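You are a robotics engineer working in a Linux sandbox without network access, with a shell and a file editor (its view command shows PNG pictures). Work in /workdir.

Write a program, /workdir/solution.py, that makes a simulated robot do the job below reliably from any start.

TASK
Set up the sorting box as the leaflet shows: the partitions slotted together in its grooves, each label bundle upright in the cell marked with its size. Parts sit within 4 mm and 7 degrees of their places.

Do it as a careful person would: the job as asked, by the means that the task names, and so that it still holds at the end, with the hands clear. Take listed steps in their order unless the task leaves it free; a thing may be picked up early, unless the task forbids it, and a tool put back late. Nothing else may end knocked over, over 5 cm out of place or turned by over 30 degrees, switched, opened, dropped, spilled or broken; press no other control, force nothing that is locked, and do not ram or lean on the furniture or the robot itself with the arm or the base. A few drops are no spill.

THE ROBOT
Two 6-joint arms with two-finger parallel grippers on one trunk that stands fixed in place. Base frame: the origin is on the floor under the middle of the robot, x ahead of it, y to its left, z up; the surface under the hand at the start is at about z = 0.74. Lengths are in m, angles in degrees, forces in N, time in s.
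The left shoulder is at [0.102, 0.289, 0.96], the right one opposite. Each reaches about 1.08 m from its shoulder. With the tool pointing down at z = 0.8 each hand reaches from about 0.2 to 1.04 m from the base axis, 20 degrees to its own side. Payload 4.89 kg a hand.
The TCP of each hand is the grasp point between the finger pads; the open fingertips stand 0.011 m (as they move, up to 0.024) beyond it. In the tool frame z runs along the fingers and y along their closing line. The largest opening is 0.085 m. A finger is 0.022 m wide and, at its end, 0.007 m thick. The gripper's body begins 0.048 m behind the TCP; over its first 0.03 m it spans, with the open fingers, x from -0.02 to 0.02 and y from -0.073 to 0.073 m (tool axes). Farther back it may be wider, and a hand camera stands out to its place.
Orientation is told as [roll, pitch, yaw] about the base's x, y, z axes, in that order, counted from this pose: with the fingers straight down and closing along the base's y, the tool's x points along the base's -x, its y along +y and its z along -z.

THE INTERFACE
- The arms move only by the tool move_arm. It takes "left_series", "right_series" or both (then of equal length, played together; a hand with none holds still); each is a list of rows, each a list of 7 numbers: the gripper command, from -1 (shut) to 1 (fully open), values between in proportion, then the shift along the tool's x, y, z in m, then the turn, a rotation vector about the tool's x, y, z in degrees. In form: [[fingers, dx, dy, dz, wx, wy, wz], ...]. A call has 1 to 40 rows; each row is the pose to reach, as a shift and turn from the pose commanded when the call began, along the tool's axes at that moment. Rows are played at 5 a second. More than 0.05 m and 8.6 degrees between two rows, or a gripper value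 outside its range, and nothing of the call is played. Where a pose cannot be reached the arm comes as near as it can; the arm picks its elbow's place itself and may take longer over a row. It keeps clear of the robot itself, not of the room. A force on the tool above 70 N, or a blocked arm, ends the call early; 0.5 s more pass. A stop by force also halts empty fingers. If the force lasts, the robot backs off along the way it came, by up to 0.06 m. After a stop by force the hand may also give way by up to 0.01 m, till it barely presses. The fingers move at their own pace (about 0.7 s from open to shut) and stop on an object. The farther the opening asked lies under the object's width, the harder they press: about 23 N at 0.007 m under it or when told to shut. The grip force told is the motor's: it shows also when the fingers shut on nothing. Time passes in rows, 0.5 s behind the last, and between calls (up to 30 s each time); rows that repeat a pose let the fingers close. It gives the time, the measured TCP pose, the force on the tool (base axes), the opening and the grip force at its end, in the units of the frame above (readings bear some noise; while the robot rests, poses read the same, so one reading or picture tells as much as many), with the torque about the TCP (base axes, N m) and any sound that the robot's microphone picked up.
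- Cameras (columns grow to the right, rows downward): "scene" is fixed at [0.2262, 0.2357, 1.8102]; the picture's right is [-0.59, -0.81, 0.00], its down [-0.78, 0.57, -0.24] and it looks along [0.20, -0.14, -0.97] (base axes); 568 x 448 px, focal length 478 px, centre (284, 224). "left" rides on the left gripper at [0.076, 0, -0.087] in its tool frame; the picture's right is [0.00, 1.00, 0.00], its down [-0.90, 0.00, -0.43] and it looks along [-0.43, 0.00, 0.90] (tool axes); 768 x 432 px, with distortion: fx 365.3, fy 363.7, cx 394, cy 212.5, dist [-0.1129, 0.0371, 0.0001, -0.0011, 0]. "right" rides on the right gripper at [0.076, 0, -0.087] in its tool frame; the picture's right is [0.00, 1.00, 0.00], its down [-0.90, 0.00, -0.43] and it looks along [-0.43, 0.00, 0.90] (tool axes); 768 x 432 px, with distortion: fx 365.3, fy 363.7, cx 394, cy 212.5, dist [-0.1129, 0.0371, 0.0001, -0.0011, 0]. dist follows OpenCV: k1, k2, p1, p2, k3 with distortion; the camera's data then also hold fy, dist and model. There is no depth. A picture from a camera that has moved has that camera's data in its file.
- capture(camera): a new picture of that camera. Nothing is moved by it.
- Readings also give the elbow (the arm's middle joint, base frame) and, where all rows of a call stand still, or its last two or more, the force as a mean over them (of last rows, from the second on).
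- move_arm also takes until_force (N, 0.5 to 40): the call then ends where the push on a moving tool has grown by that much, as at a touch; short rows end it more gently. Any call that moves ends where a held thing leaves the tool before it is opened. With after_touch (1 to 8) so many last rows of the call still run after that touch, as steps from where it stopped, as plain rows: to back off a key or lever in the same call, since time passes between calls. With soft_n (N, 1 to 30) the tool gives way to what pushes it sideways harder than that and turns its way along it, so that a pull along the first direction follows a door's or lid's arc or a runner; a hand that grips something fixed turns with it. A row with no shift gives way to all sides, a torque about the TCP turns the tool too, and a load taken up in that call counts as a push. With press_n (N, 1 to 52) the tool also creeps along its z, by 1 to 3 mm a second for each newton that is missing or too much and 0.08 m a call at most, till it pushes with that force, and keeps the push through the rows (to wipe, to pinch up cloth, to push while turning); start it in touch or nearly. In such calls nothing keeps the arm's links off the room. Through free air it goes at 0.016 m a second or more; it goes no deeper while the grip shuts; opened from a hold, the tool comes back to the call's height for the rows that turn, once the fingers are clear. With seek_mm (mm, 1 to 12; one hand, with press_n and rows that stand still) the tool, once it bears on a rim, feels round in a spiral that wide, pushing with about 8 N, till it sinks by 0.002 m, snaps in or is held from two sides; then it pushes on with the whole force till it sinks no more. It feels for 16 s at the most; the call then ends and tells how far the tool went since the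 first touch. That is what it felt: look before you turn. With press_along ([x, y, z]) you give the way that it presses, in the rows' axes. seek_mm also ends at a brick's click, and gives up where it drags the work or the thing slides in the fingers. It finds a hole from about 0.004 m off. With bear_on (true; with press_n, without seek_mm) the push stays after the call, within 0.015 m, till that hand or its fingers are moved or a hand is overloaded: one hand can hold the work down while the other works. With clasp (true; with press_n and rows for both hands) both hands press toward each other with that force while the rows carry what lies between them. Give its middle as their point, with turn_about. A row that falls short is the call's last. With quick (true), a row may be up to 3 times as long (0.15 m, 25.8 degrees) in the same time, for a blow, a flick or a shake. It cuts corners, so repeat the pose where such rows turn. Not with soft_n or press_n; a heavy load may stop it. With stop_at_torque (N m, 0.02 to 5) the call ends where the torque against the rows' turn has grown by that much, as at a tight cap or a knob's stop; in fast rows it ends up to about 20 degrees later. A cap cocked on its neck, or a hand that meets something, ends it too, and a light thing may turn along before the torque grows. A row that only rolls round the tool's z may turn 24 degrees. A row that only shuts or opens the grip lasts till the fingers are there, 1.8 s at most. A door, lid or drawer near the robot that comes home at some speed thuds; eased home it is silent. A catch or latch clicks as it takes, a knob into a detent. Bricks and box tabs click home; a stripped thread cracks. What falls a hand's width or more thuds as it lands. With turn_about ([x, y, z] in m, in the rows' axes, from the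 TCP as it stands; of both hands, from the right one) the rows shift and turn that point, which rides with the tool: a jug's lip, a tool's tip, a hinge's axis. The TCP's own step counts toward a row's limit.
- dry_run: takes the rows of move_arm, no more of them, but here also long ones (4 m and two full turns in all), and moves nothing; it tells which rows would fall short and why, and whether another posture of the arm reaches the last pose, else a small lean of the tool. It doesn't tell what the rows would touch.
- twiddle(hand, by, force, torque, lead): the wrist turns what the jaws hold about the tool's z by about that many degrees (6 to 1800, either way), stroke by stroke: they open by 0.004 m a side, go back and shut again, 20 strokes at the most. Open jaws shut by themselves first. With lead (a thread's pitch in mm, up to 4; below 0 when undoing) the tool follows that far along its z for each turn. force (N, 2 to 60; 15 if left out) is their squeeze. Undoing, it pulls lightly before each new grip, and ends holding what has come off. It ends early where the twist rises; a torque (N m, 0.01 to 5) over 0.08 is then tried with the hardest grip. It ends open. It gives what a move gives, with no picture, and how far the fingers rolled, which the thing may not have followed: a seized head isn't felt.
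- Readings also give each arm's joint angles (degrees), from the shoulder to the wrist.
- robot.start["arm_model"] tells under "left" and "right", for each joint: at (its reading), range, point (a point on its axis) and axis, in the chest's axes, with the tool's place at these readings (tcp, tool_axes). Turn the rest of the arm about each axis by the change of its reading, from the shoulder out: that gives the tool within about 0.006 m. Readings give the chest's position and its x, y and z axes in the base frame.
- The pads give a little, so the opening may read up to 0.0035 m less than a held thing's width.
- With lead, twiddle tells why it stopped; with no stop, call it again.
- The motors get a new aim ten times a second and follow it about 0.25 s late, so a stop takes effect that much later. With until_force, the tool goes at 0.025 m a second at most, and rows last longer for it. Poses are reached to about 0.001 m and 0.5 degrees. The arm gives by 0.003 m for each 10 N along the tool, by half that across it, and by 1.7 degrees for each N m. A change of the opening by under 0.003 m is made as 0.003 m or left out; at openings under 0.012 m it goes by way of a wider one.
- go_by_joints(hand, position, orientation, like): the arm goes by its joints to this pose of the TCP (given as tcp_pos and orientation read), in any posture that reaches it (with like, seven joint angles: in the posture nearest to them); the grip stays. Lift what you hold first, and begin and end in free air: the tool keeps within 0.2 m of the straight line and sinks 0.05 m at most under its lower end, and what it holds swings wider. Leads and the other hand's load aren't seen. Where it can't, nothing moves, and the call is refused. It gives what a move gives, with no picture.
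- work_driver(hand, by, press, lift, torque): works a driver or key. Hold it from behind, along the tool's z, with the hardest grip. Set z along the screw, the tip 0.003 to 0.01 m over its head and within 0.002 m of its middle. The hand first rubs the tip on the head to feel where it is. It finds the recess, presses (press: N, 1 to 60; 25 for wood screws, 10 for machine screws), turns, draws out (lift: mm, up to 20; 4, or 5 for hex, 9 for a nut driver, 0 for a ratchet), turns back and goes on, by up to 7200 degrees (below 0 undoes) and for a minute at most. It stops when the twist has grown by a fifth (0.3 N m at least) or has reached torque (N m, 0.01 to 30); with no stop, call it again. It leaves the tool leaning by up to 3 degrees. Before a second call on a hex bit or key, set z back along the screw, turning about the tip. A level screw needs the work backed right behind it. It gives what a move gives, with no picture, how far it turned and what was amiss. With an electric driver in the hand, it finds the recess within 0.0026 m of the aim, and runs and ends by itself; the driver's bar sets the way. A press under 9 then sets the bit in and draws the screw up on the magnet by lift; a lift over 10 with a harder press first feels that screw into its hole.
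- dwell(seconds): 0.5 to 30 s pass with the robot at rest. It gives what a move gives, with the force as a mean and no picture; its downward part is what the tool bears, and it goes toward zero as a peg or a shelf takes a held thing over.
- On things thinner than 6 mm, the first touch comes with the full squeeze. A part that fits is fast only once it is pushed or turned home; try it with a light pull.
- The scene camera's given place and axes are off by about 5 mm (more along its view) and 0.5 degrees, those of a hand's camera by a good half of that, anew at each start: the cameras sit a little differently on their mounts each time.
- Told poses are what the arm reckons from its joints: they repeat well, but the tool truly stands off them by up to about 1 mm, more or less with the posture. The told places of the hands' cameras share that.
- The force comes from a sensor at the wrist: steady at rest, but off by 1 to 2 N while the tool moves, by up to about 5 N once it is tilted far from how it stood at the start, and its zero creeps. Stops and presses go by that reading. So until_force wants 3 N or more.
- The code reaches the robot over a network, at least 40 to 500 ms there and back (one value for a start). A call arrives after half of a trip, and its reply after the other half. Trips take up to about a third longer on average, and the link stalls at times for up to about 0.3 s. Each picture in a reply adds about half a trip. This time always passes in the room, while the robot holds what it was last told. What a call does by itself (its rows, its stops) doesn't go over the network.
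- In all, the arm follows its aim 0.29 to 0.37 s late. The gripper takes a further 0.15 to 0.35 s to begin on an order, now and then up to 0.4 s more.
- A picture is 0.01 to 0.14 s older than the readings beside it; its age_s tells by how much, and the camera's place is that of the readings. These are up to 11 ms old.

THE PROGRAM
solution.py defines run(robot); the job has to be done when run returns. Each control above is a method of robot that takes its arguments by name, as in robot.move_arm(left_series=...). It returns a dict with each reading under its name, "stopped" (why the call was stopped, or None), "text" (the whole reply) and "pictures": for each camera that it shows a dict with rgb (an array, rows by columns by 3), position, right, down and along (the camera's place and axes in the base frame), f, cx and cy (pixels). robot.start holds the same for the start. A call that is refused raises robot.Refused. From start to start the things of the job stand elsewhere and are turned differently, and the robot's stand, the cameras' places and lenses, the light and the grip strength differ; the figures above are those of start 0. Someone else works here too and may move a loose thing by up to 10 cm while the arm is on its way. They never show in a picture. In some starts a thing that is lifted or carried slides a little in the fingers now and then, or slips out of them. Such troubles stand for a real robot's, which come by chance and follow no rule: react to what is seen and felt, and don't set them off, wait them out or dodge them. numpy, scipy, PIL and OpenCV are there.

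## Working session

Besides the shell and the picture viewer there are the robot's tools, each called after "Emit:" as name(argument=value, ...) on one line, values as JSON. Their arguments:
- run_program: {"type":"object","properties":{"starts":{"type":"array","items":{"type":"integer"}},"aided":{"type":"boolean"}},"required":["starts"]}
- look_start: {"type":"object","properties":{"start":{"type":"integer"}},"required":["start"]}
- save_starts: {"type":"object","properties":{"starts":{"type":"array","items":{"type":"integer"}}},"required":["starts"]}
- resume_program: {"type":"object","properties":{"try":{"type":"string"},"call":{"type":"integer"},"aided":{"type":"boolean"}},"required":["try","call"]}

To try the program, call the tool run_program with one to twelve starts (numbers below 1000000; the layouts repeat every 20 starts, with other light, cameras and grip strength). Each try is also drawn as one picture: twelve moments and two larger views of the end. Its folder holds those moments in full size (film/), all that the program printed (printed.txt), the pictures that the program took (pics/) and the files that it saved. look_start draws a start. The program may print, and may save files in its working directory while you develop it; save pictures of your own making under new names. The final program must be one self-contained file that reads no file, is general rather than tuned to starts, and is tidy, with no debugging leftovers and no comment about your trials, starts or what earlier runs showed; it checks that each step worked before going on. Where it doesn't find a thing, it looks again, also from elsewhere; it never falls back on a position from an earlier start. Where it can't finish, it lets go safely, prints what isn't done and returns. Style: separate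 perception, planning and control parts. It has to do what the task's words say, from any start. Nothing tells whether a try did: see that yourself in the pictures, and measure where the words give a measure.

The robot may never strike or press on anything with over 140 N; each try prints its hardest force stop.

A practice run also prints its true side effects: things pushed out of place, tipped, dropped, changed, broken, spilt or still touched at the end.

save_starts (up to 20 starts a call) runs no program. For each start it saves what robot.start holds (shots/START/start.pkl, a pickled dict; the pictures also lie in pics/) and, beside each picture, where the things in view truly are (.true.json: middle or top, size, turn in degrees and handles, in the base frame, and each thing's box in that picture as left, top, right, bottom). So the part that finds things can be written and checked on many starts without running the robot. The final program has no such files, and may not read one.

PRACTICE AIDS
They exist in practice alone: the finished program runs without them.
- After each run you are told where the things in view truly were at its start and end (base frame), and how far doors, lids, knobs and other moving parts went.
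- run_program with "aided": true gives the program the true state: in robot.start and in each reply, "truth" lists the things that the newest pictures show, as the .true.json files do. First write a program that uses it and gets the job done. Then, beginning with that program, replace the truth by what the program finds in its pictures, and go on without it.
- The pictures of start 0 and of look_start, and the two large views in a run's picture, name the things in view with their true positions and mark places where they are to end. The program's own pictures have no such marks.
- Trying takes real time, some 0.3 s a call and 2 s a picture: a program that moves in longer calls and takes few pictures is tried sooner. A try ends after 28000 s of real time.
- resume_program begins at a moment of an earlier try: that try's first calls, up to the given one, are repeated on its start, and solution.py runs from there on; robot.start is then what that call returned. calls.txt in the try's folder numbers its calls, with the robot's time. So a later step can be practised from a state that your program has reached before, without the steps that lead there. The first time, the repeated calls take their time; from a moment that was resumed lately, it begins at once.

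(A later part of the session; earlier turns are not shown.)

```bash
cd /workdir && cat src/30_view.py src/35_search.py
```

```text
# ======================================================================================
# Perception
# ======================================================================================

SURE, FAIR, LIKELY, POSSIBLE = 0.8, 0.7, 0.6, 0.45    # qualities of a fit
FIRM, ARM_SLACK, MOUNT_SLACK = spread(1e-4, 1e-5), spread(0.25, 0.03), spread(3, 0.3)


class Camera:
    """A hand camera: how it truly sits on its mount and how it tints the picture."""

    def __init__(self):
        self.fix = np.eye(4)
        self.gains = None


def white_balance(image):
    """Gains that make the table and the leaflet grey, at a standard brightness."""
    pixels = image[::4, ::4].reshape(-1, 3)
    gains = np.ones(3, np.float32)
    for tint in (0.35, 0.2, 0.12):
        balanced = pixels * gains
        grey = (balanced.min(1) > (1 - tint) * balanced.max(1)) & (pixels.max(1) < 250)
        grey &= pixels.mean(1) > 0.55 * np.percentile(pixels.mean(1), 95)
        if grey.sum() > 200:
            level = np.median(pixels[grey], axis=0)
            gains = level.mean() / level * np.clip(165 / level.mean(), 0.7, 1.5) ** 0.5
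    return gains.astype(np.float32)


def colour_evidence(image):
    """For each pixel and colour, from 100 (surely that colour) to -100 (surely not)."""
    hue, saturation, value = cv2.split(cv2.cvtColor(image, cv2.COLOR_RGB2HSV))
    hue = (hue + 60) % 360 - 60
    brightness = np.log(value + 1)
    layers = []
    for hues, saturations, values in COLOUR_RANGES.values():
        noise = 2 / (value + 1)
        excess = np.maximum.reduce([
            np.maximum(hues[0] - hue, hue - hues[1]) / (4 + 60 * noise),
            (np.maximum(saturations[0] - saturation, saturation - saturations[1]) - noise) / 0.06,
            np.maximum(np.log(values[0] + 1) - brightness, brightness - np.log(values[1] + 1)) / 0.2])
        layers.append((100 - 100 * np.clip(excess, 0, 2)).astype(np.int8))
    return np.stack(layers, -1)


class View:
    """One picture with its place; hands are the grippers that may hide things in it."""

    def __init__(self, picture, camera, hands):
        axes = np.column_stack([picture["right"], picture["down"], picture["along"]])
        self.told = pose(picture["position"], Rotation.from_matrix(axes).as_matrix())
        self.camera, self.hands = camera, hands
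        self.pose = self.told @ camera.fix
        self.focal = np.array([picture["f"], picture.get("fy", picture["f"])], np.float32)
        self.centre = np.array([picture["cx"], picture["cy"]], np.float32)
        self.distortion = [float(k) for k in picture.get("dist", np.zeros(5))]
        self.height, self.width = picture["rgb"].shape[:2]
        self.image = cv2.GaussianBlur(picture["rgb"].astype(np.float32), (0, 0), 0.8)
        if camera.gains is None:
            camera.gains = white_balance(self.image)

    def evidence(self):
        return colour_evidence(self.image * self.camera.gains)

    def rays(self):
        """The lines of sight through every fourth pixel, at depth 1 in the camera's axes."""
        pixels = grid([(1.5, 1.5), (self.width, self.height)], 4).transpose(1, 0, 2)
        flat = cv2.undistortPoints(((pixels - self.centre) / self.focal).reshape(-1, 1, 2), np.eye(3),
                                   np.array(self.distortion)).reshape(pixels.shape)
        return np.dstack([flat, np.ones(pixels.shape[:2])])

    def depth_map(self, others):
        """Depth of the hands and the known things at every fourth pixel."""
        targets = apply(self.pose, self.rays)
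        depth = np.full(targets.shape[:2], np.inf)
        for solid in self.hands + [other.solid for other in others]:
            depth = np.minimum(depth, first_hit(*solid, self.eye, targets, 0.5 * MM))
        return depth

    @property
    def eye(self):
        return self.pose[:3, 3]

    def pixels(self, local):
        """Pixels of points given in the camera's axes; far outside for what it cannot see."""
        k1, k2, p1, p2, k3 = self.distortion
        depth = np.maximum(local[..., 2], 1e-3)
        x, y = local[..., 0] / depth, local[..., 1] / depth
        r2 = np.minimum(x * x + y * y, 3)
        radial = 1 + r2 * (k1 + r2 * (k2 + r2 * k3))
        bent = np.stack([x * radial + 2 * p1 * x * y + p2 * (r2 + 2 * x * x),
                         y * radial + 2 * p2 * x * y + p1 * (r2 + 2 * y * y)], -1)
        return np.where((r2 < 3)[..., None], bent * self.focal + self.centre, -1000)

    def project(self, points):
        return self.pixels(apply(inverse(self.pose), points))

    def contains(self, pixels, margin=3):
        return ((pixels[..., 0] >= margin) & (pixels[..., 0] < self.width - 1 - margin)
                & (pixels[..., 1] >= margin) & (pixels[..., 1] < self.height - 1 - margin))

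    def colours_at(self, pixels):
        table = pixels.reshape(len(pixels), -1, 2).astype(np.float32)
        values = cv2.remap(self.image, table, None, cv2.INTER_CUBIC, borderMode=cv2.BORDER_REPLICATE)
        return values.reshape(pixels.shape[:-1] + (3,))

    def sees(self, thing, points, others):
        """Which of the thing's points lie in the picture with nothing in front of them."""
        seen = self.contains(self.project(points))
        seen &= first_hit(*thing.solid, self.eye, points, -0.45 * MM) > 1
        length = np.linalg.norm(points - self.eye, axis=1)
        for solid in self.hands + [other.solid for other in others]:
            seen &= (1 - first_hit(*solid, self.eye, points, 1 * MM)) * length < 2 * MM
        return seen


def edge_pixels(view, points, tangents):
    """Where edges are expected in the picture, with the directions along and across them."""
    pixels = view.project(points)
    along = unit(view.project(points + tangents * MM) - pixels)
    return pixels, along, along[:, ::-1] * (1, -1)


def find_edges(view, points, tangents, reach):
    """Looks across each expected edge for the true one. Gives its pixel, normal and contrast."""
    pixels, along, across = edge_pixels(view, points, tangents)
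    steps = np.arange(-reach - 1, reach + 1.1, 0.5)
    probes = (pixels[:, None, None] + steps[:, None, None] * across[:, None, None]
              + np.array([-1.5, 0, 1.5])[:, None] * along[:, None, None])
    profile = view.colours_at(probes).mean(2)
    slope, steps = np.linalg.norm(profile[:, 2:] - profile[:, :-2], axis=-1), steps[1:-1]
    inner = slope[:, 1:-1]
    peaks = (inner >= slope[:, :-2]) & (inner > slope[:, 2:])
    merit = peaks * np.sqrt(inner) * np.exp(-0.5 * (steps[1:-1] / reach) ** 2)
    rows, best = np.arange(len(points)), merit.argmax(1)
    a, b, c = (slope[rows, best + k] for k in range(3))
    offset = steps[best + 1] + 0.25 * np.clip((a - c) / (a - 2 * b + c - 1e-9), -1, 1)
    return pixels + offset[:, None] * across, across, b * peaks[rows, best]


def visible_edges(view, thing, others):
    points = apply(thing.pose, thing.shape.edge_points)
    seen = view.sees(thing, points, [other for other in others if other is not thing])
    return seen, points[seen], thing.shape.edge_tangents[seen] @ thing.pose[:3, :3].T


def align(view, thing, others):
    """Turns a view that may be many pixels off, so that a thing's edges fall on strong ones."""
    pixels, _, across = edge_pixels(view, *visible_edges(view, thing, others)[1:])
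    if len(pixels):
        shifts = np.array(list(itertools.product(np.arange(-24, 25, 1.5), repeat=2)))
        moved = pixels + shifts[:, None]
        contrast = np.linalg.norm(view.colours_at(moved + across) - view.colours_at(moved - across), axis=-1)
        x, y = shifts[np.minimum(contrast, 25).mean(1).argmax()] / view.focal
        view.pose = view.pose @ from_twist(np.array([0, 0, 0, y, -x, 0]))


def refine(views, priors, others=(), reaches=(4, 3, 2, 2), slack=FIRM, mount_slack=FIRM):
    """Moves things until their edges lie on those in the pictures.

    priors maps each thing to the spread by which it may leave its pose, in its own axes. With
    slack each view may give a little as well, and with mount_slack the camera on its mount.
    """
    things, camera = list(priors), views[0].camera
    spreads = np.hstack([*priors.values(), *[slack] * len(views), mount_slack])
    state = np.zeros((len(spreads) // 6, 6))
    starts, mount = [thing.pose for thing in things], camera.fix
    offsets = [inverse(view.told @ view.camera.fix) @ view.pose if slack is FIRM else np.eye(4)
               for view in views]

    def settle():
        for thing, start, twist in zip(things, starts, state):
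            thing.pose = start @ from_twist(twist)
        camera.fix = mount @ from_twist(state[-1])
        for view, offset, twist in zip(views, offsets, state[len(things):]):
            view.pose = view.told @ view.camera.fix @ offset @ from_twist(twist)

    for reach in reaches:
        matches = []
        for (i, thing), (j, view) in itertools.product(enumerate(things), enumerate(views)):
            seen, points, tangents = visible_edges(view, thing, [*things, *others])
            if len(points):
                matches.append((i, j, thing.shape.edge_points[seen],
                                *find_edges(view, points, tangents, reach)))
        for _ in range(3):
            settle()
            normal, pull = np.diag(spreads ** -2.0), -state.ravel() / spreads ** 2
            for i, j, local, found, across, contrast in matches:
                view, points = views[j], apply(things[i].pose, local)
                error = ((view.project(points) - found) * across).sum(1)
                slope = np.stack([((view.project(points + d * 1e-5) - found) * across).sum(1) - error
                                  for d in (X, Y, Z)], 1) / 1e-5
                jacobian = np.zeros((len(points), len(state), 6))
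                for k, frame, sign in ((i, things[i].pose, 1), (len(things) + j, view.pose, -1),
                                       (-1, view.pose, -1)):
                    direction = slope @ frame[:3, :3]
                    lever = apply(inverse(frame), points)
                    jacobian[:, k] = sign * np.hstack([direction, np.cross(lever, direction)])
                jacobian = jacobian.reshape(len(points), -1)
                scale = max(0.25 * reach, np.median(np.abs(error)))
                weight = np.clip((contrast - 1.5) / 8, 0, 1) / (1 + (error / scale) ** 2)
                normal += jacobian.T @ (jacobian * weight[:, None])
                pull -= jacobian.T @ (error * weight)
            scaled = np.linalg.solve(normal * np.outer(spreads, spreads), pull * spreads)
            state += (scaled * spreads).reshape(-1, 6)
        settle()


def edge_support(views, thing, others=()):
    """The share of the thing's visible edge points that the pictures bear out, and their number."""
    hits = []
    for view in views:
        _, points, tangents = visible_edges(view, thing, others)
        if len(points):
            found, _, contrast = find_edges(view, points, tangents, 2)
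            hits += list((np.linalg.norm(found - view.project(points), axis=1) < 1.2) & (contrast > 2.5))
    return (np.mean(hits) if hits else 0.0), len(hits)


class Matcher:
    """Rates poses of a shape by how well its colours match some pictures."""

    def __init__(self, views, shape, others):
        self.views, self.shape, self.others = views, shape, others
        self.depths = [view.depth_map(others) for view in views]
        self.random = np.random.default_rng(0)

    @staticmethod
    def look_up(view, depth, local):
        """Columns and rows of points, and whether nothing known stands in front of them."""
        pixels = view.pixels(local)
        inside = view.contains(pixels, 1)
        columns, rows = np.moveaxis(np.where(inside[..., None], pixels + 0.5, 0).astype(int), -1, 0)
        return columns, rows, inside & (depth[rows // 4, columns // 4] > local[..., 2] - 3 * MM)

    def rate(self, poses):
        """From 1 for a full match to -1; what cannot be seen draws the rating towards 0."""
        if len(poses) > 2000:
            return np.hstack([self.rate(poses[k:k + 2000]) for k in range(0, len(poses), 2000)])
        spots, normals = self.shape.spots.astype(np.float32), self.shape.spot_normals.astype(np.float32)
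        total, weights = np.zeros(len(poses)), np.full(len(poses), 1e-6)
        for view, depth in zip(self.views, self.depths):
            relative = (inverse(view.pose) @ poses).astype(np.float32)
            turned = relative[:, :3, :3].transpose(0, 2, 1)
            local = spots @ turned + relative[:, None, :3, 3]
            facing = np.maximum(-((normals @ turned) * unit(local)).sum(-1) - 0.1, 0)
            columns, rows, seen = self.look_up(view, depth, local)
            total += (facing * seen * view.evidence[rows, columns, self.shape.spot_colours]).sum(1)
            weights += (facing * np.where(seen, 1, 0.15)).sum(1)
        return total / 100 / weights

    def likely(self, places, radius, anywhere):
        """Which places have the shape's main colours close by in most pictures that show them.

        Unless anywhere is set, colours do not count where a known thing lies in the picture.
        """
        votes, counts = np.zeros(len(places)), np.zeros(len(places))
        for view, depth in zip(self.views, self.depths):
            local = apply(inverse(view.pose), places)
            columns, rows, seen = self.look_up(view, depth, local)
            free = (np.isinf(depth) | anywhere).repeat(4, 0).repeat(4, 1)[:view.height, :view.width]
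            close = seen.copy()
            for colour in self.shape.main_colours:
                mask = cv2.medianBlur(((view.evidence[..., colour] > 30) & free).astype(np.uint8), 3)
                distance = cv2.distanceTransform(1 - mask, cv2.DIST_L2, 3)
                close &= distance[rows, columns] * local[:, 2] / view.focal[0] < radius
            votes += close
            counts += seen
        return (votes >= 0.6 * counts) & (votes >= min(2, len(self.views)))

    def climb(self, poses, spreads, rounds=10, keep=3):
        """Improves poses by random steps that shrink, and drops the weaker ones on the way."""
        centre = pose(self.shape.middle)
        for scale in np.geomspace(1, 0.15, rounds):
            twists = self.random.normal(size=(len(poses), 40, 6)) * spreads * scale
            twists *= self.random.random(twists.shape) < 0.6
            twists[:, 0] = 0
            steps = np.tile(np.eye(4), (len(poses) * 40, 1, 1))
            steps[:, :3, :3] = Rotation.from_rotvec(twists[..., 3:].reshape(-1, 3)).as_matrix()
            steps[:, :3, 3] = twists[..., :3].reshape(-1, 3)
            trials = poses[:, None] @ centre @ steps.reshape(-1, 40, 4, 4) @ inverse(centre)
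            ratings = self.rate(trials.reshape(-1, 4, 4)).reshape(-1, 40)
            order = np.argsort(-ratings.max(1))[:max(keep, int(len(poses) * 0.75))]
            poses = trials[order, ratings.argmax(1)[order]]
        return poses[:keep]

    def quality(self, thing):
        """Joins the match of colours and the support of edges; about 1 for a right pose."""
        if any(np.linalg.norm(other.middle - thing.middle) < 8 * MM for other in self.others
               if other.shape is not BOX and thing.shape is not BOX):
            return 0.0
        support, count = edge_support(self.views, thing, self.others)
        colours = self.rate(thing.pose[None])[0]
        return (0.5 * colours + 0.7 * support - 0.1) * min(1, count / 40)

    def best(self, thing, poses, spreads):
        """Fits each pose to the edges. Gives the best one as a thing, and its quality."""
        fits = []
        for trial in map(thing.at, poses):
            refine(self.views, {trial: spreads}, self.others)
            fits.append((trial, self.quality(trial)))
        return max(fits, key=lambda fit: fit[1])

    def best_of_many(self, thing, poses, starts, keep):
        """Like best, for rough guesses by the thousand: only the good and distinct ones go on."""
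        if not len(poses):
            return None, 0.0
        ranked, chosen = poses[np.argsort(-self.rate(poses))[:60 * starts]], []
        while len(ranked) and len(chosen) < starts:
            chosen.append(ranked[0])
            near = np.linalg.norm(ranked[:, :3, 3] - ranked[0, :3, 3], axis=1) < 0.015
            alike = np.abs(np.einsum("kij,ij->kj", ranked[:, :3, :3], ranked[0, :3, :3])).min(1) > 0.94
            ranked = ranked[~(near & alike)]
        poses = self.climb(np.array(chosen), self.shape.play, keep=keep)
        if self.shape in RACKED:
            middle = pose(Z * PLATE_HEIGHT / 2)
            poses = [*poses, *(poses @ middle @ pose(rotation=turn(X, 180)) @ inverse(middle))]
        return self.best(thing, poses, self.shape.play)


def settled_poses(shape, rotations, places, ground):
    """The shape in each rotation, lowered over each place (x, y) until it meets the ground."""
    outline = np.vstack([shape.corners, shape.skin[::len(shape.skin) // 40]]) - shape.middle
    poses = np.tile(np.eye(4), (len(rotations), len(places), 1, 1))
    for batch, rotation in zip(poses, rotations):
        points = outline @ rotation.T
        heights = (ground(places[:, None] + points[:, :2]) - points[:, 2]).max(-1)
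        batch[:, :3, :3] = rotation
        batch[:, :3, 3] = np.c_[places, np.broadcast_to(heights, len(places))] - rotation @ shape.middle
    return poses.reshape(-1, 4, 4)


def search(views, thing, others, area, level):
    """Looks all over an area for a thing that rests on a level. Gives it and its quality."""
    matcher, shape = Matcher(views, thing.shape, others), thing.shape
    places = grid(area, 10 * MM if shape is BOX else 7 * MM).reshape(-1, 2)
    radius = max(0.025, np.ptp(shape.corners[:, 1]) * 0.6)
    places = places[matcher.likely(np.c_[places, np.full(len(places), level + 0.02)], radius, False)]
    places = places[matcher.random.permutation(len(places))[:900]]
    yaws = range(0, 360 if shape is BOX else 180, 15 if thing.is_bundle else 10)
    rotations = [turn(Z, yaw) @ rest for rest in shape.rests for yaw in yaws]
    return matcher.best_of_many(thing, settled_poses(shape, rotations, places, lambda _: level), 24, 5)


def search_fallen(views, thing, others, area, level):
    """Looks for a thing that may lie in any way on or among the others. Gives it and its quality."""
    matcher, shape = Matcher(views, thing.shape, others), thing.shape
    cells = grid(np.add(area, [[-0.08], [0.08]]), 2 * MM)
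    floor, sky = np.dstack([cells, np.full(cells.shape[:2], level)]), np.r_[np.mean(area, 0), level + 10]
    hits = np.min([np.minimum(first_hit(*other.solid, sky, floor), 1) for other in others], axis=0)
    relief = cv2.erode(level + 10 * (1 - hits), np.ones((3, 3)))

    def ground(points):
        return relief[tuple(np.moveaxis((points - cells[0, 0]) / (2 * MM) + 0.5, -1, 0).astype(int))]

    rotations = [*Rotation.random(500, random_state=0).as_matrix(),
                 *(turn(Z, yaw) @ rest for rest in shape.rests for yaw in range(0, 180, 10))]
    poses = settled_poses(shape, rotations, grid(area, 7 * MM).reshape(-1, 2), ground)
    likely = matcher.likely(poses[:, :3, :3] @ shape.middle + poses[:, :3, 3], 0.012, True)
    return matcher.best_of_many(thing, poses[likely], 60, 12)


def follow(views, thing, others, spreads):
    """Finds a thing again close to its pose. Gives it and its quality."""
    matcher = Matcher(views, thing.shape, others)
    found = matcher.best(thing, [thing.pose], spreads)
    if found[1] < SURE:
        poses = matcher.climb(np.tile(thing.pose, (6, 1, 1)), spreads)
        other = matcher.best(thing, poses, spreads)
        if other[1] > found[1] + 0.1:
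            return other
    return found


def legibility(views, thing, others):
    """Evidence that the thing's prints are where its pose puts them; below 0 if they are not."""
    evidence = 0.0
    for view, (points, normal, ink) in itertools.product(views, thing.shape.prints):
        points = apply(thing.pose, points)
        sight = view.eye - points.mean(0)
        facing = unit(sight) @ thing.pose[:3, :3] @ normal
        if facing > 0.25 and view.sees(thing, points[::37], others).mean() > 0.85:
            darkness = -np.log(view.colours_at(view.project(points)).max(-1).clip(1))
            likeness = darkness @ ink / np.sqrt(len(ink) * (darkness.var() + 0.03 ** 2))
            evidence += (likeness - 0.3) * facing ** 2 / (sight @ sight)
    return evidence


def right_way_round(views, bundle, others):
    """Of the bundle's four poses with the same outline, the one that its prints bear out."""
    poses = [bundle.pose @ pose(rotation=turn(axis, 180)) for axis in (0 * Z, Z, X, Y)]
    return max(poses, key=lambda p: legibility(views, bundle.at(p), others) + 0.1 * p[2, 2])
```

```bash
cd /workdir && cat src/38_scene.py src/40_plan.py
```

```text
class Scene:
    """What is known of the things, kept up to date from pictures."""

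    def __init__(self):
        self.box = Thing("box", BOX)
        self.parts = parts_in_order()
        self.holders = []
        self.overview = []    # the pictures of the last survey

    @property
    def level(self):
        """Height of the mat on which the box stands."""
        return TABLE_HEIGHT + BOARD_THICKNESS if self.box.pose is None else self.box.pose[2, 3]

    @property
    def work_area(self):
        return square(self.box.middle, (0.28, 0.35))

    def others(self, thing):
        """All things at known places but this one."""
        return [other for other in [self.box, *self.holders, *self.parts]
                if other.pose is not None and not other.held and other.name != thing.name]

    def seat_of(self, part):
        """Of the part's two equal poses in its seat, the one nearer to its pose."""
        seat = self.box.pose @ part.seat
        return min(seat, half_turned(seat), key=lambda p: gap(p, part.pose)[1])

    def is_seated(self, part):
        if part.pose is None or part.seat is None or part.held:
            return False
        distance, angle = gap(self.seat_of(part), part.pose)
        return distance < 3.2 * MM and angle < 6

    def is_built_in(self, part):
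        """Whether it is a seated partition that later parts hold fast and largely hide."""
        return (not part.is_bundle and self.is_seated(part)
                and any(map(self.is_seated, self.parts[self.parts.index(part) + 1:])))

    # ---- the box

    def move_box(self, place):
        for part in filter(self.is_seated, self.parts):
            part.pose = place @ inverse(self.box.pose) @ part.pose
        self.box.pose = place

    def track_box(self, views, loads=()):
        """Finds the box again close to where it was. Tells if it is there."""
        play, others = spread((3, 3, 1e-3), (1e-3, 1e-3, 2)), [*self.others(self.box), *loads]
        found, quality = follow(views, self.box, others, play)
        if quality > LIKELY:
            refine(views, {found: play}, others, (2, 2), ARM_SLACK)
            self.move_box(found.pose)
        return quality > LIKELY

    def seek_box(self, views, area):
        """Looks for the box all over an area; it is taken to stay on its level. Tells if it was found."""
        found, quality = search(views, self.box, [], area, self.level)
        if quality > POSSIBLE:
            self.move_box(pose((*found.pose[:2, 3], self.level), turn(Z, heading(found.pose[:, 0]))))
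        return quality > POSSIBLE and self.track_box(views) or quality > FAIR

    def calibrate(self, views):
        """Finds how a camera sits on its mount from pictures of the box. Tells if that worked.

        Pictures from many sides also tell where the box is; a single one takes that as known.
        """
        camera, others = views[0].camera, self.others(self.box)
        for view in views:
            align(view, self.box, others)
        for prior in [spread(10, (0.05, 0.05, 3))] * 3 if len(views) > 1 else [FIRM]:
            refine(views, {self.box: prior}, others, (4, 4, 3, 2, 2), ARM_SLACK, MOUNT_SLACK)
            for view in views:
                view.pose = view.told @ camera.fix
        worked = all(edge_support([view], self.box, others)[0] > 0.7 for view in views)
        if not worked:
            camera.fix = np.eye(4)
        return worked

    # ---- the parts

    def accept(self, views, part, found, quality, least):
        """Takes a fit as the part's pose if it is good enough, and tells so."""
        if quality > least:
            part.pose = right_way_round(views, found, self.others(part)) if part.is_bundle else found.pose
        return quality > least

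    def track(self, views, part, least=LIKELY):
        """Finds a part again close to where it was. Tells if it is there."""
        if part.pose is None:
            return False
        racked = any(gap(holder.pose, part.pose)[0] < 5 * MM for holder in self.holders)
        play = spread((3, 1, 0.3), (2, 0.1, 1)) if racked else spread(3, 4)
        found, quality = follow(views, part, self.others(part), play)
        if self.is_built_in(part):
            return self.accept(views, part, found, quality, SURE) or True
        return self.accept(views, part, found, quality, least)

    def track_held(self, views, load, closing):
        """Finds a held part, which can only slide between the pads; closing is in the part's axes."""
        play = spread(4 - 3.85 * np.abs(closing), 0.1 + 5 * np.abs(closing))
        found, quality = follow(views, load, self.others(load), play)
        load.pose = found.pose
        return quality > LIKELY

    def seek(self, views, part):
        """Looks for a part that rests somewhere round the box."""
        others = self.others(part)
        if part.shape in RACKED:
            racked = Thing(part.name, RACKED[part.shape])
            if self.accept(views, part, *search(views, racked, others, self.work_area, self.level), FAIR):
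                self.holders = [holder for holder in self.holders if gap(holder.pose, part.pose)[0] > 0.03]
                self.holders.append(Thing("holder", HOLDERS[part.shape], part.pose))
                return
        found = search(views, part, others, self.work_area, self.level - BOARD_THICKNESS / 3)
        self.accept(views, part, *found, POSSIBLE)

    def seek_fallen(self, views, part, area):
        """Looks for a part that may lie askew. Tells if it was found."""
        return self.accept(views, part, *search_fallen(views, part, self.others(part), area, self.level), FAIR)

    def take_stock(self, views):
        """Brings all parts up to date; those not found have no pose afterwards."""
        self.overview = views
        lost = [part for part in self.parts if not part.held and not self.track(views, part)]
        for part in lost:
            part.pose = None
        for part in sorted(lost, key=lambda part: not part.is_bundle):
            self.seek(views, part)

    def note_fall(self, part, place):
        """Guesses where a part has landed that fell from this pose: back, in its seat or on the mat."""
        below = raised(place, self.level - apply(place, part.shape.corners)[:, 2].min())
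        near = [guess for guess in (part.pose, self.seat_of(part.at(place)))
                if np.linalg.norm(guess[:2, 3] - place[:2, 3]) < 8 * MM and gap(guess, place)[1] < 15]
        part.pose = near[0] if near else below

    # ---- free space

    def seen_against(self, points, colours):
        """Through which points some picture of the survey shows a surface of one of these colours."""
        seen = np.zeros(len(points), bool)
        for view in self.overview:
            pixels = view.project(points)
            free = view.contains(pixels)
            for hand in view.hands:
                free &= np.isinf(first_hit(*hand, view.eye, points, 2 * MM))
            for step in ((-2, -2), (-2, 2), (2, -2), (2, 2)):
                columns, rows = (pixels[free] + step + 0.5).astype(int).T
                free[free] = view.evidence[rows, columns][:, [*map(COLOURS.index, colours)]].max(1) > 0
            seen |= free
        return seen

    def bare_mat(self):
        """A function that tells how far round a place (x, y) the survey showed nothing but mat."""
        step = 5 * MM
        cells = grid(self.work_area, step)
        points = np.dstack([cells, np.full(cells.shape[:2], self.level)]).reshape(-1, 3)
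        bare = self.seen_against(points, ["mat"]).reshape(cells.shape[:2]).astype(np.uint8)
        room = cv2.distanceTransform(cv2.medianBlur(bare, 3), cv2.DIST_L2, 3) * step

        def room_at(places):
            index = np.clip((places[..., :2] - cells[0, 0]) / step + 0.5, 0, np.subtract(room.shape, 1))
            return room[tuple(np.moveaxis(index, -1, 0).astype(int))]

        return room_at


# ======================================================================================
# Planning
# ======================================================================================

SHOULDERS = {"left": np.array([0.102, 0.289, 0.96]), "right": np.array([0.102, -0.289, 0.96])}
PARKING = {"left": pose((0.25, 0.8, 1.2), tool_rotation(60)),
           "right": pose((0.25, -0.8, 1.2), tool_rotation(-60))}
TRAVEL_HEIGHT = 0.14    # of the TCP over the mat: what it holds then clears the filled box
TALLEST = 0.06    # of the things on the mat
MAT_REACH = 0.13    # from the box to the mat's far edge, behind which the leaflet stands
APPROACH = 35 * MM
AWKWARD = 6    # cost of a grasp from which on it pays to make room first
# The 24 ways to stand squarely: upright ones first, then those with the top to the left or the robot.
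ATTITUDES = sorted(Rotation.create_group("O").as_matrix().round(), key=lambda r: -r[:, 2] @ (-1, 2, 9))

# hold is the part's pose in the tool's axes, and width what lies between the pads. The fingers come
# with this opening, and feel by sink beyond their place for what the part lies on.
Grasp = collections.namedtuple("Grasp", "hold width cost sink opening")
# A part is put down in the pose rest; without one it is taken for the box.
Move = collections.namedtuple("Move", "side grasp rest")


def wrist_angle(tool, side="left"):
    """About how far the arm's last joint is turned in this pose."""
    return wrapped(lean_and_yaw(tool)[1] - heading(tool[:3, 3] - SHOULDERS[side]))


def is_comfortable(tool, side="left"):
    """Whether the wrist has room and the hand leans, if much, to the robot or sideways."""
    lean, wrist = angle_between(tool[:3, 2], -Z), abs(wrist_angle(tool, side))
    return wrist < 160 if lean < 30 else wrist < 145 and lean < 55 and tool[0, 2] > -0.3


def eye_pose(eye, yaw, pitch):
    """The tool pose that puts the hand's camera at the eye."""
    rotation = tool_rotation(yaw, pitch)
    return pose(eye - rotation @ CAMERA_IN_TOOL, rotation)


def survey_poses(centre):
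    """Tool poses that show the box and all round it: wide views, then close ones, then a wide one."""
    views = [((0, -0.13, 0.38), 0, 25), ((-0.15, -0.05, 0.33), 0, 0), ((0, 0.13, 0.38), 0, 25),
             ((0, 0.2, 0.33), -90, 0), ((0, 0.076, 0.23), -90, 0), ((-0.076, 0, 0.23), 0, 0),
             ((0, -0.076, 0.23), 90, 0), ((0, -0.2, 0.33), 90, 0)]
    return [eye_pose(centre + offset, yaw, pitch) for offset, yaw, pitch in views]


def clearance(tool, opening, solids):
    """The least distance of the hand from some solids, as far as it is small."""
    blocks = gripper_blocks(opening)
    tips, room = apply(tool, np.vstack([corners(b) for b in blocks])), 0.03
    for frame, theirs in solids:
        nearest = distance_to(frame, theirs, tips).min()
        if nearest < 0.04:
            room = min(room, nearest, distance_to(tool, blocks, apply(frame, skin(theirs, 5 * MM))).min())
    return room


def lowest_point(tool, opening):
    return min(apply(tool, corners(b))[:, 2].min() for b in gripper_blocks(opening))


def grasps_at(tip, approach, closing, width, cost=0, sink=0):
    """The grasps, with either finger on either side, whose fingertips reach this point."""
    rotations = [np.column_stack([np.cross(line, approach), line, approach]) for line in (closing, -closing)]
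    return [Grasp(inverse(pose(tip - approach * fingertip(width), rotation)), width, cost, sink, None)
            for rotation in rotations]


def partition_grasps(part):
    """From the top by the faces, as for the box: a cross partition by its tab."""
    if part.shape is CROSS:
        return grasps_at(Z * (PLATE_HEIGHT + 1 * MM), -Z, Y, PLATE)
    return [grasp for x in (0, -12, 12, -36, 36, -48, 48)
            for grasp in grasps_at(X * x * MM + Z * (PLATE_HEIGHT - 14 * MM), -Z, Y, PLATE, abs(x) / 10)]


def fallen_partition_grasps(part):
    """Grasps that leave the top free for the other hand: by the edges, or by the faces elsewhere."""
    half, middle, grasps = part.shape.corners[:, 0].max(), Z * PLATE_HEIGHT / 2, []
    for s in (-1, 1):
        tip = middle + s * Y * 0.3 * MM
        if part.shape is CROSS:
            grasps += grasps_at(tip, s * Y, X, 2 * half, 0, 4 * MM)
        for x in (55, -55, 41, -41, 0) if part.shape is LONG else (27, -27):
            grasps += grasps_at(tip + X * x * MM, s * Y, Z, PLATE_HEIGHT, 2, 4 * MM)
        for lean in (0, 35):
            grasps += grasps_at(Z * 12 * MM - s * X * (half - 12 * MM), turn(Y, -s * lean) @ X * s, Y, PLATE, 1)
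        grasps += grasps_at(Z * 12 * MM + s * X * 18 * MM, Z, Y, PLATE, 1)
    return grasps


def bundle_grasps(bundle, lean):
    """From the side that is up, or leaning from there by an angle about the fingers' line."""
    down = -bundle.pose[2, :3]
    vertical = np.abs(down).argmax()
    straight = np.eye(3)[vertical] * np.sign(down[vertical])
    depths = ((13 if vertical == 2 and not lean else 16, 0), (8, 6))
    grasps = []
    for axis, way, slide, (depth, cost) in itertools.product(
            {0, 1, 2} - {vertical}, {lean, -lean}, (0, -7, 7, -14, 14), depths):
        closing = np.eye(3)[axis]
        approach, across = turn(closing, way) @ straight, np.cross(closing, straight)
        if abs(slide) * MM < np.abs(across) @ BUNDLE_HALF - 6 * MM:
            tip = approach * (depth * MM - (BUNDLE_HALF / (np.abs(approach) + 1e-9)).min()) + across * slide * MM
            grasps += grasps_at(tip, approach, closing, 2 * BUNDLE_HALF[axis], cost + (axis != 1) * 2 + abs(slide) / 4)
    return grasps


class Planner:
    """Chooses how one hand moves parts. reaches tells whether its arm can take a tool pose."""

    def __init__(self, scene, side, reaches, failed):
        self.scene, self.side, self.reaches, self.failed = scene, side, reaches, failed

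    def room_at(self):
        return self.scene.bare_mat()

    def fit(self, part, grasp):
        """The grasp with the opening that suits the room round the part and its full cost, if any."""
        scene, tool = self.scene, part.pose @ inverse(grasp.hold)
        floor = min(scene.level, apply(part.pose, part.shape.corners)[:, 2].min())
        if not is_comfortable(tool, self.side) or lowest_point(tool, grasp.width) < floor - grasp.sink:
            return None
        overhang = max(0, apply(tool, CAMERA_IN_TOOL)[0] - scene.box.middle[0] - MAT_REACH)
        cost = grasp.cost + 30 * overhang + (wrist_angle(tool, self.side) / 110) ** 4
        cost += 8 * sum(np.allclose(grasp.hold, hold) for hold in self.failed[part.name])
        solids, fits = [other.solid for other in scene.others(part)], []
        for margin, narrow in ((10, 0), (7, 1), (5, 2.5), (3, 5)):
            opening = min(grasp.width + 2 * margin * MM, FULL_OPENING)
            room = min(clearance(backed(tool, back), opening, solids) for back in (0, APPROACH / 2, APPROACH))
            fingers = apply(tool, skin(gripper_blocks(opening + 4 * MM)[:2], 12 * MM))
            risk = max(0, 5 - room / MM) + 0.3 * (~scene.seen_against(fingers, ["mat", "table"])).sum()
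            if room > 0.8 * MM:
                fits.append(grasp._replace(opening=opening, cost=cost + narrow + risk))
            if risk < 1:
                break
        return min(fits, key=lambda fit: fit.cost, default=None)

    def grasps(self, part, candidates):
        """Those of the grasps that the hand has room for and can reach, the best first."""
        fits = sorted(filter(None, (self.fit(part, grasp) for grasp in candidates)), key=lambda fit: fit.cost)
        return (grasp for grasp in fits[:16] if self.reaches(part.pose @ inverse(grasp.hold)))

    def rests(self, part, grasp, attitudes):
        """Poses on the bare mat in which the hand can let go of the part, the roomiest first."""
        scene, solids = self.scene, [other.solid for other in self.scene.others(part)]
        places = grid(scene.work_area, 0.02).reshape(-1, 2)
        places = places[self.room_at(places) > 0.025]
        attitudes = [r for r in attitudes if angle_between(r @ grasp.hold[2, :3], -Z) < 55]
        poses = settled_poses(part.shape, attitudes, places, lambda _: scene.level)
        outlines = part.shape.skin[::7] @ poses[:, :3, :3].transpose(0, 2, 1) + poses[:, None, :3, 3]
        room = np.min([self.room_at(outlines) + 0.01, *(distance_to(*s, outlines) for s in solids)], (0, 2))
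        rank = np.repeat(np.arange(len(attitudes)), len(places))
        remoteness = np.linalg.norm(poses[:, :2, 3] - SHOULDERS["left"][:2] - X[:2] * 0.35, axis=1)
        for k in np.argsort(2 * MM * rank + 0.02 * remoteness - np.minimum(room, 0.05))[:120]:
            tool = poses[k] @ inverse(grasp.hold)
            if (room[k] > 0.015 and is_comfortable(tool, self.side)
                    and lowest_point(tool, grasp.width) > scene.level - grasp.sink
                    and clearance(tool, grasp.opening, solids) > 5 * MM and self.reaches(tool)):
                yield poses[k]

    def turning_grasps(self, bundle):
        """Grasps that lean so that a quarter turn brings the bundle's top further up."""
        if self.room_at(bundle.middle) < 0.025:
            return []
        upside_down = bundle.pose[2, 2] < -0.5
        return self.grasps(bundle, [g for g in bundle_grasps(bundle, 45) if upside_down or g.hold[2, 2] < -0.5])

    def is_easy_to_turn(self, bundle):
        return any(grasp.cost < 0.75 * AWKWARD for grasp in itertools.islice(self.turning_grasps(bundle), 1))

    def shift(self, bundle, grasps, attitudes):
        """A move to a free place at which the bundle is upright or can be turned further."""
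        for grasp in itertools.islice(grasps, 4):
            for rest in itertools.islice(self.rests(bundle, grasp, attitudes), 30):
                if rest[2, 2] > 0.5 or self.is_easy_to_turn(bundle.at(rest)):
                    return Move(self.side, grasp, rest)
        return None

    def move_aside(self, bundle):
        """A move to a free place; the hand leans if it cannot get at the bundle otherwise."""
        moves = (self.shift(bundle, self.grasps(bundle, bundle_grasps(bundle, lean)), ATTITUDES)
                 for lean in (0, 25))
        return next(filter(None, moves), None)

    def move(self, part):
        """The next move that brings a part nearer to its seat, if this hand can make one."""
        if not part.is_bundle:
            grasps = partition_grasps(part) if self.side == "left" else fallen_partition_grasps(part)
            return next((Move(self.side, grasp, None) for grasp in self.grasps(part, grasps)
                         if self.side == "left" or handover(part, grasp)), None)
        if self.side == "right":
            return self.move_aside(part)
        if part.pose[2, 2] > 0.7:
            grasp = next(self.grasps(part, bundle_grasps(part, 0)), None)
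            return Move(self.side, grasp, None) if grasp else self.move_aside(part)
        higher = [r for r in ATTITUDES if r[2, 2] > part.pose[2, 2] + 0.5]
        return self.shift(part, self.turning_grasps(part), higher) or self.move_aside(part)


def obstacles(scene, part):
    """The loose bundles that may stand in the way of taking a part, the nearest first."""
    def distance(other):
        return distance_to(*part.solid, apply(other.pose, other.shape.skin)).min()

    loose = [other for other in scene.others(part) if other.is_bundle and not scene.is_seated(other)]
    return sorted((other for other in loose if distance(other) < 0.05), key=distance)


def handover(part, grasp):
    """Where the right hand holds out a partition, and the left hand's grasp, if there is room for one.

    Each hand comes from its own side, and both lean alike.
    """
    across, down = unit(grasp.hold[2, :3] + Z), unit(grasp.hold[2, :3] - Z + Y * 1e-6)
    options = []
    for taking in partition_grasps(part):
        rotation = np.array([np.cross(down, across), across, -down])
        place = pose((0.45, 0, 1.0) - rotation @ part.shape.middle, rotation)
        left, right = place @ inverse(taking.hold), place @ inverse(grasp.hold)
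        taking = taking._replace(opening=PLATE + 20 * MM)
        room = clearance(left, taking.opening, [(right, gripper_blocks(grasp.width + 10 * MM))])
        if room > 3 * MM and max(abs(wrist_angle(left)), abs(wrist_angle(right, "right"))) < 155:
            options.append((taking.cost + max(0, 14 - room / MM) + abs(wrist_angle(left)) / 150, place, taking))
    return min(options, key=lambda option: option[0])[1:] if options else None


def choose_seat(scene, part, hold):
    """The part's seat or its half turn: a bundle is to read like its mark, if the wrist allows."""
    def wrist(seat):
        return abs(wrist_angle(scene.box.pose @ seat @ inverse(hold)))

    if part.is_bundle and wrist(part.seat) < 160:
        return part.seat
    return min(part.seat, half_turned(part.seat), key=wrist)


def entry_stages(part):
    """The way from hovering to a little below the rim, as runs of poses in the seat's axes.

    A partition is hardly shorter than its grooves allow. So one end dips in first and is pushed
    against the back of its groove, and then the other end is lowered.
    """
    rim = RIM - FLOOR
    if part.is_bundle:
        return [[pose(Z * height) for height in stage] for stage in ([54 * MM], [52 * MM, rim - 6 * MM])]
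    half = part.shape.corners[:, 0].max()

    def placed(along, height, slant):
        corner = (half + along * MM, 0, rim + height * MM)
        return pose(corner, turn(Y, np.degrees(slant * MM / half / 2))) @ pose(-X * half)

    return [[placed(-0.5, 10, 8)], [placed(-0.5, 8, 8), placed(-0.5, -4.5, 8), placed(0.8, -4.5, 8)],
            [placed(-0.2, -4.5, 8), placed(0, -7, 0)]]


def release_height(scene, part, tool, opening):
    """How far over the tool pose for its seat a part is let go, so that the fingers touch nothing."""
    solids = [other.solid for other in scene.others(part)]
    return next((height for height in np.arange(0, 0.02, 0.5 * MM)
                 if clearance(raised(tool, height), opening, solids) > 0.9 * MM), 0.02)
```

```bash
cd /workdir && cat src/50_control.py src/55_lookout.py
```

```text
# ======================================================================================
# Control
# ======================================================================================

class Mishap(Exception):
    """A step has not turned out as planned."""


class Arm:
    """One arm with its gripper and camera; aim is the pose that it was last told to take."""

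    def __init__(self, robot, side):
        self.robot, self.side, self.camera = robot, side, Camera()
        self.read(robot.start)
        self.aim, self.grip = self.pose, FULL_OPENING
        self.part = self.grasp = None

    def read(self, reply):
        angles = Rotation.from_euler("xyz", reply[f"{self.side}_orientation"], degrees=True)
        self.pose = pose(reply[f"{self.side}_tcp_pos"], angles.as_matrix() @ TOOL_DOWN)
        self.opening = min(reply[f"{self.side}_opening"], FULL_OPENING)

    def catch_up(self):
        """Reads the arm anew: a hard stop of the other one may have moved it."""
        self.read(self.robot.dwell(seconds=0.5))
        if gap(self.aim, self.pose)[0] > 3 * MM:
            self.aim = self.pose

    @property
    def solid(self):
        return self.pose, gripper_blocks(self.opening)

    @property
    def load(self):
        """The held part at its present place."""
        return self.part.at(self.pose @ self.grasp.hold)

    @property
    def has_lost_part(self):
        return self.part is not None and self.opening < PLATE / 2

    def hold(self, part, grasp=None):
        """Notes what the hand holds from now on."""
        for thing, held in ((self.part, False), (part, True)):
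            if thing:
                thing.held = held
        self.part, self.grasp = part, grasp

    # ---- rows

    def path(self, targets, step, degrees):
        """Poses from the aim through the targets, the way round that keeps the wrist in its range."""
        stops = [np.r_[p[:3, 3], lean_and_yaw(p)[0], wrist_angle(p, self.side) + heading(p[:3, 3] - SHOULDERS[self.side])]
                 for p in (self.aim, *targets)]
        states = []
        for start, end in zip(stops, stops[1:]):
            change = end - start
            count = max(np.linalg.norm(change[:3]) / step, (np.linalg.norm(change[3:6]) + abs(change[6])) / degrees)
            states += list(np.linspace(start, end, int(np.ceil(count)) + 1)[1:])
        return [pose(s[:3], turn(s[3:6], 1) @ tool_rotation(s[6])) for s in states]

    def series(self, poses):
        """Poses as the rows of a call; their turn goes on smoothly beyond half a circle."""
        twists = [to_twist(inverse(self.aim) @ p) for p in poses]
        for before, twist in zip(twists, twists[1:]):
            if np.linalg.norm(twist[3:] - before[3:]) > np.pi:
                twist[3:] -= 2 * np.pi * unit(twist[3:])
        fingers = 2 * float(self.grip) / FULL_OPENING - 1
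        return {f"{self.side}_series": [[fingers, *t[:3].tolist(), *np.degrees(t[3:]).tolist()] for t in twists]}

    def play(self, poses, **options):
        """Sends poses as rows. Tells whether the hand got to the last one unhindered."""
        for first in range(0, len(poses), 21):
            batch = poses[first:first + 21]
            reply = self.robot.move_arm(**self.series(batch), **options)
            self.read(reply)
            distance, angle = gap(batch[-1], self.pose)
            hindered = reply["stopped"] or distance > 0.02 or angle > 5
            self.aim = self.pose if hindered else batch[-1]
            if self.has_lost_part:
                raise Mishap(f"the {self.part.name} has slipped out of the fingers")
            if reply["stopped"] and "until_force" not in options:
                raise Mishap(f"the {self.side} arm was stopped on its way")
            if hindered:
                return False
        self.aim = self.aim @ from_twist(0.15 * to_twist(inverse(self.aim) @ self.pose))
        return distance < 3 * MM and angle < 2

    # ---- motions

    def move(self, *targets, step=0.04, degrees=8, **options):
        return self.play(self.path(targets, step, degrees) + [targets[-1]] * 2, **options)

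    def feel(self, *targets, step=3 * MM, force=5):
        """Moves slowly and stops at a touch. Tells whether it got there without one."""
        return self.move(*targets, step=step, degrees=1.5, until_force=force)

    def stops_to(self, target, height):
        """Up to the height, across, and down to the target."""
        return [raised(p, max(0, height - p[2, 3])) for p in (self.aim, target)] + [target]

    def travel(self, target, height=0):
        return self.move(*self.stops_to(target, height))

    def reaches(self, target, height=0):
        """Whether the arm could travel to a pose; nothing moves."""
        poses = self.path(self.stops_to(target, height), 0.1, 30) + [target]
        return "fall short" not in self.robot.dry_run(**self.series(poses))["text"]

    def rise(self, height):
        """Goes straight up to a height, gently at first."""
        for top, step in ((min(height, self.aim[2, 3] + 0.02), 0.005), (height, 0.02)):
            if top > self.aim[2, 3] + 2 * MM:
                self.move(raised(self.aim, top - self.aim[2, 3]), step=step)

        self.grip = min(opening, FULL_OPENING)
        self.play([self.aim] * 5)

    def let_go(self, opening, distance=APPROACH):
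        """Opens and draws the fingers back."""
        self.hold(None)
        self.set_grip(opening)
        self.move(backed(self.aim, distance), step=0.01)

    def close_on(self, place, grasp):
        """Brings the open fingers round a part in this pose and shuts them. Tells if they have it."""
        tool = place @ inverse(grasp.hold)
        touched = not self.feel(backed(tool, -grasp.sink), step=4 * MM)
        if gap(self.pose, tool)[0] < 2.5 * MM + grasp.sink:
            if touched:
                self.move(backed(self.aim, 1.5 * MM))
            self.set_grip(0)
            if abs(self.opening - grasp.width) < min(4 * MM, grasp.width / 2):
                return True
        self.let_go(grasp.opening)
        return False


# ======================================================================================
# Looking
# ======================================================================================

class GiveUp(Exception):
    """The job cannot be finished."""


class Lookout:
    """Brings the hands' cameras to where they see what the scene needs to know."""

    def __init__(self, robot, scene, arm, helper):
        self.robot, self.scene, self.arm, self.helper = robot, scene, arm, helper

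    def travel_height(self, arm):
        """The height of the TCP at which the hand and its load pass over everything."""
        reach = apply(arm.grasp.hold, arm.part.shape.corners)[:, 2].max() if arm.part else 0
        return self.scene.level + max(TRAVEL_HEIGHT, TALLEST + 0.02 + reach)

    def park(self, arm):
        """Takes an arm out of the other one's way."""
        if gap(arm.aim, PARKING[arm.side])[0] > 0.02:
            arm.travel(PARKING[arm.side], self.travel_height(arm))

    def bring_helper(self):
        """Points the right hand's camera at the box."""
        self.helper.travel(eye_pose(self.scene.box.pose[:3, 3] + (0.19, -0.27, 0.21), 125, -35))

    def view(self, arm, hiding=()):
        picture = self.robot.capture(camera=arm.side)["pictures"][arm.side]
        return View(picture, arm.camera, [self.arm.solid, self.helper.solid, *hiding])

    def view_from(self, tool):
        """A picture of the left hand's camera from this tool pose."""
        arm = self.arm
        arm.grip = arm.grip if arm.part else FULL_OPENING
        arm.travel(tool, tool[2, 3])
        return self.view(arm, [arm.load.solid] if arm.part else [])

    def views_round(self, tool, count):
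        """Pictures with the hand rolled to one wrist angle after another; the last is from this pose."""
        wrist = wrist_angle(tool)
        angles = [wrist, wrist - np.copysign(80, wrist), wrist - np.copysign(160, wrist), wrist + np.copysign(65, wrist)]
        return [self.view_from(tool @ pose(rotation=turn(Z, wrist - angle))) for angle in angles[count - 1::-1]]

    def pose_over(self, place, yaw):
        """A tool pose over a place, or towards the box from it as far as the arm's reach demands."""
        centre = raised(self.scene.box.pose, TRAVEL_HEIGHT)[:3, 3]
        offset = np.minimum(place - centre, MAT_REACH * X + Y) * (1, 1, 0)
        for share in (1, 0.7, 0.4):
            tools = [pose(centre + share * offset, tool_rotation(yaw + k)) for k in (0, 180)]
            tool = min(tools, key=lambda t: abs(wrist_angle(t)))
            if self.arm.reaches(tool):
                break
        return tool

    # ---- the whole work place

    def find_box(self):
        """Looks for the box from high up. Gives the view that shows it."""
        self.park(self.helper)
        for x, y in ((0.47, 0), (0.42, 0.2), (0.42, -0.15), (0.55, 0.05)):
            view = self.view_from(eye_pose(np.array([x, y, 1.25]), 0, 25))
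            if self.scene.seek_box([view], square((x + 0.025, y), (0.275, 0.35))):
                return view
        raise GiveUp("the box is not to be found")

    def get_ready(self):
        """Calibrates both cameras on the box and finds the things. Tells if that worked."""
        views = [self.find_box()]
        views += [self.view_from(tool) for tool in survey_poses(self.scene.box.pose[:3, 3])]
        if not self.scene.calibrate(views):
            return False
        self.scene.take_stock(views[:5] + views[-1:])
        own = self.view_from(self.pose_over(self.scene.box.middle, -90))
        self.bring_helper()
        return self.scene.track_box([own]) and self.scene.calibrate([self.view(self.helper)])

    def survey(self):
        """Looks over the whole work place and finds all things anew."""
        views = [self.find_box()]
        poses = survey_poses(self.scene.box.pose[:3, 3])
        views += [self.view_from(tool) for tool in poses[:4] + poses[-1:]]
        self.scene.track_box(views)
        self.scene.take_stock(views)

    def search_for(self, part):
        """Surveys, and then looks closely at one place after another until the part is found."""
        part.pose = None
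        self.survey()
        if part.pose is not None and self.look_at(part):
            return
        part.pose = None
        for x, y in itertools.product((0, -0.12, 0.12, -0.24), (0, 0.14, -0.14, -0.26, 0.26)):
            place = self.scene.box.middle + (x, y, 0)
            views = self.views_round(self.pose_over(place, 0), 3)
            if self.scene.seek_fallen(views, part, square(place, 0.08)):
                return
        raise GiveUp(f"the {part.name} is not to be found")

    # ---- single things

    def look_at(self, part):
        """Looks closely at a part, and round its place if it is not there. Tells if it was found."""
        self.park(self.helper)
        scene, place = self.scene, part.middle
        axes = part.pose[:3, :3].T
        tool = self.pose_over(place, heading(axes[0] if abs(axes[0, 2]) < 0.7 else axes[1]))
        if scene.track(self.views_round(tool, 2), part, SURE):
            return True
        views = self.views_round(tool, 4)
        scene.track_box(views)
        return scene.seek_fallen(views, part, square(place, 0.06)) or scene.track(views, part)

    def view_box(self):
        """Pictures of both cameras, with the helper at its post, that show the box where it was."""
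        views = [self.view(self.arm), self.view(self.helper)]
        if not self.scene.track_box(views, [self.arm.load] if self.arm.part else []):
            raise Mishap("the box is not where it was")
        return views

    def measure_load(self):
        """Finds with both cameras where the box is and how the left hand holds its part."""
        arm, load = self.arm, self.arm.load
        if not self.scene.track_held(self.view_box(), load, arm.grasp.hold[1, :3]):
            raise Mishap(f"the {load.name} does not sit in the fingers as it did")
        arm.grasp = arm.grasp._replace(hold=inverse(arm.pose) @ load.pose)

    def inspect(self):
        """Looks into the box from all sides. Tells whether every part is in its seat."""
        self.park(self.helper)
        views = self.views_round(self.pose_over(self.scene.box.middle, 0), 4)
        scene = self.scene
        if not (scene.track_box(views) and all([scene.track(views, part) for part in scene.parts])):
            self.survey()
        return all(map(scene.is_seated, scene.parts))
```

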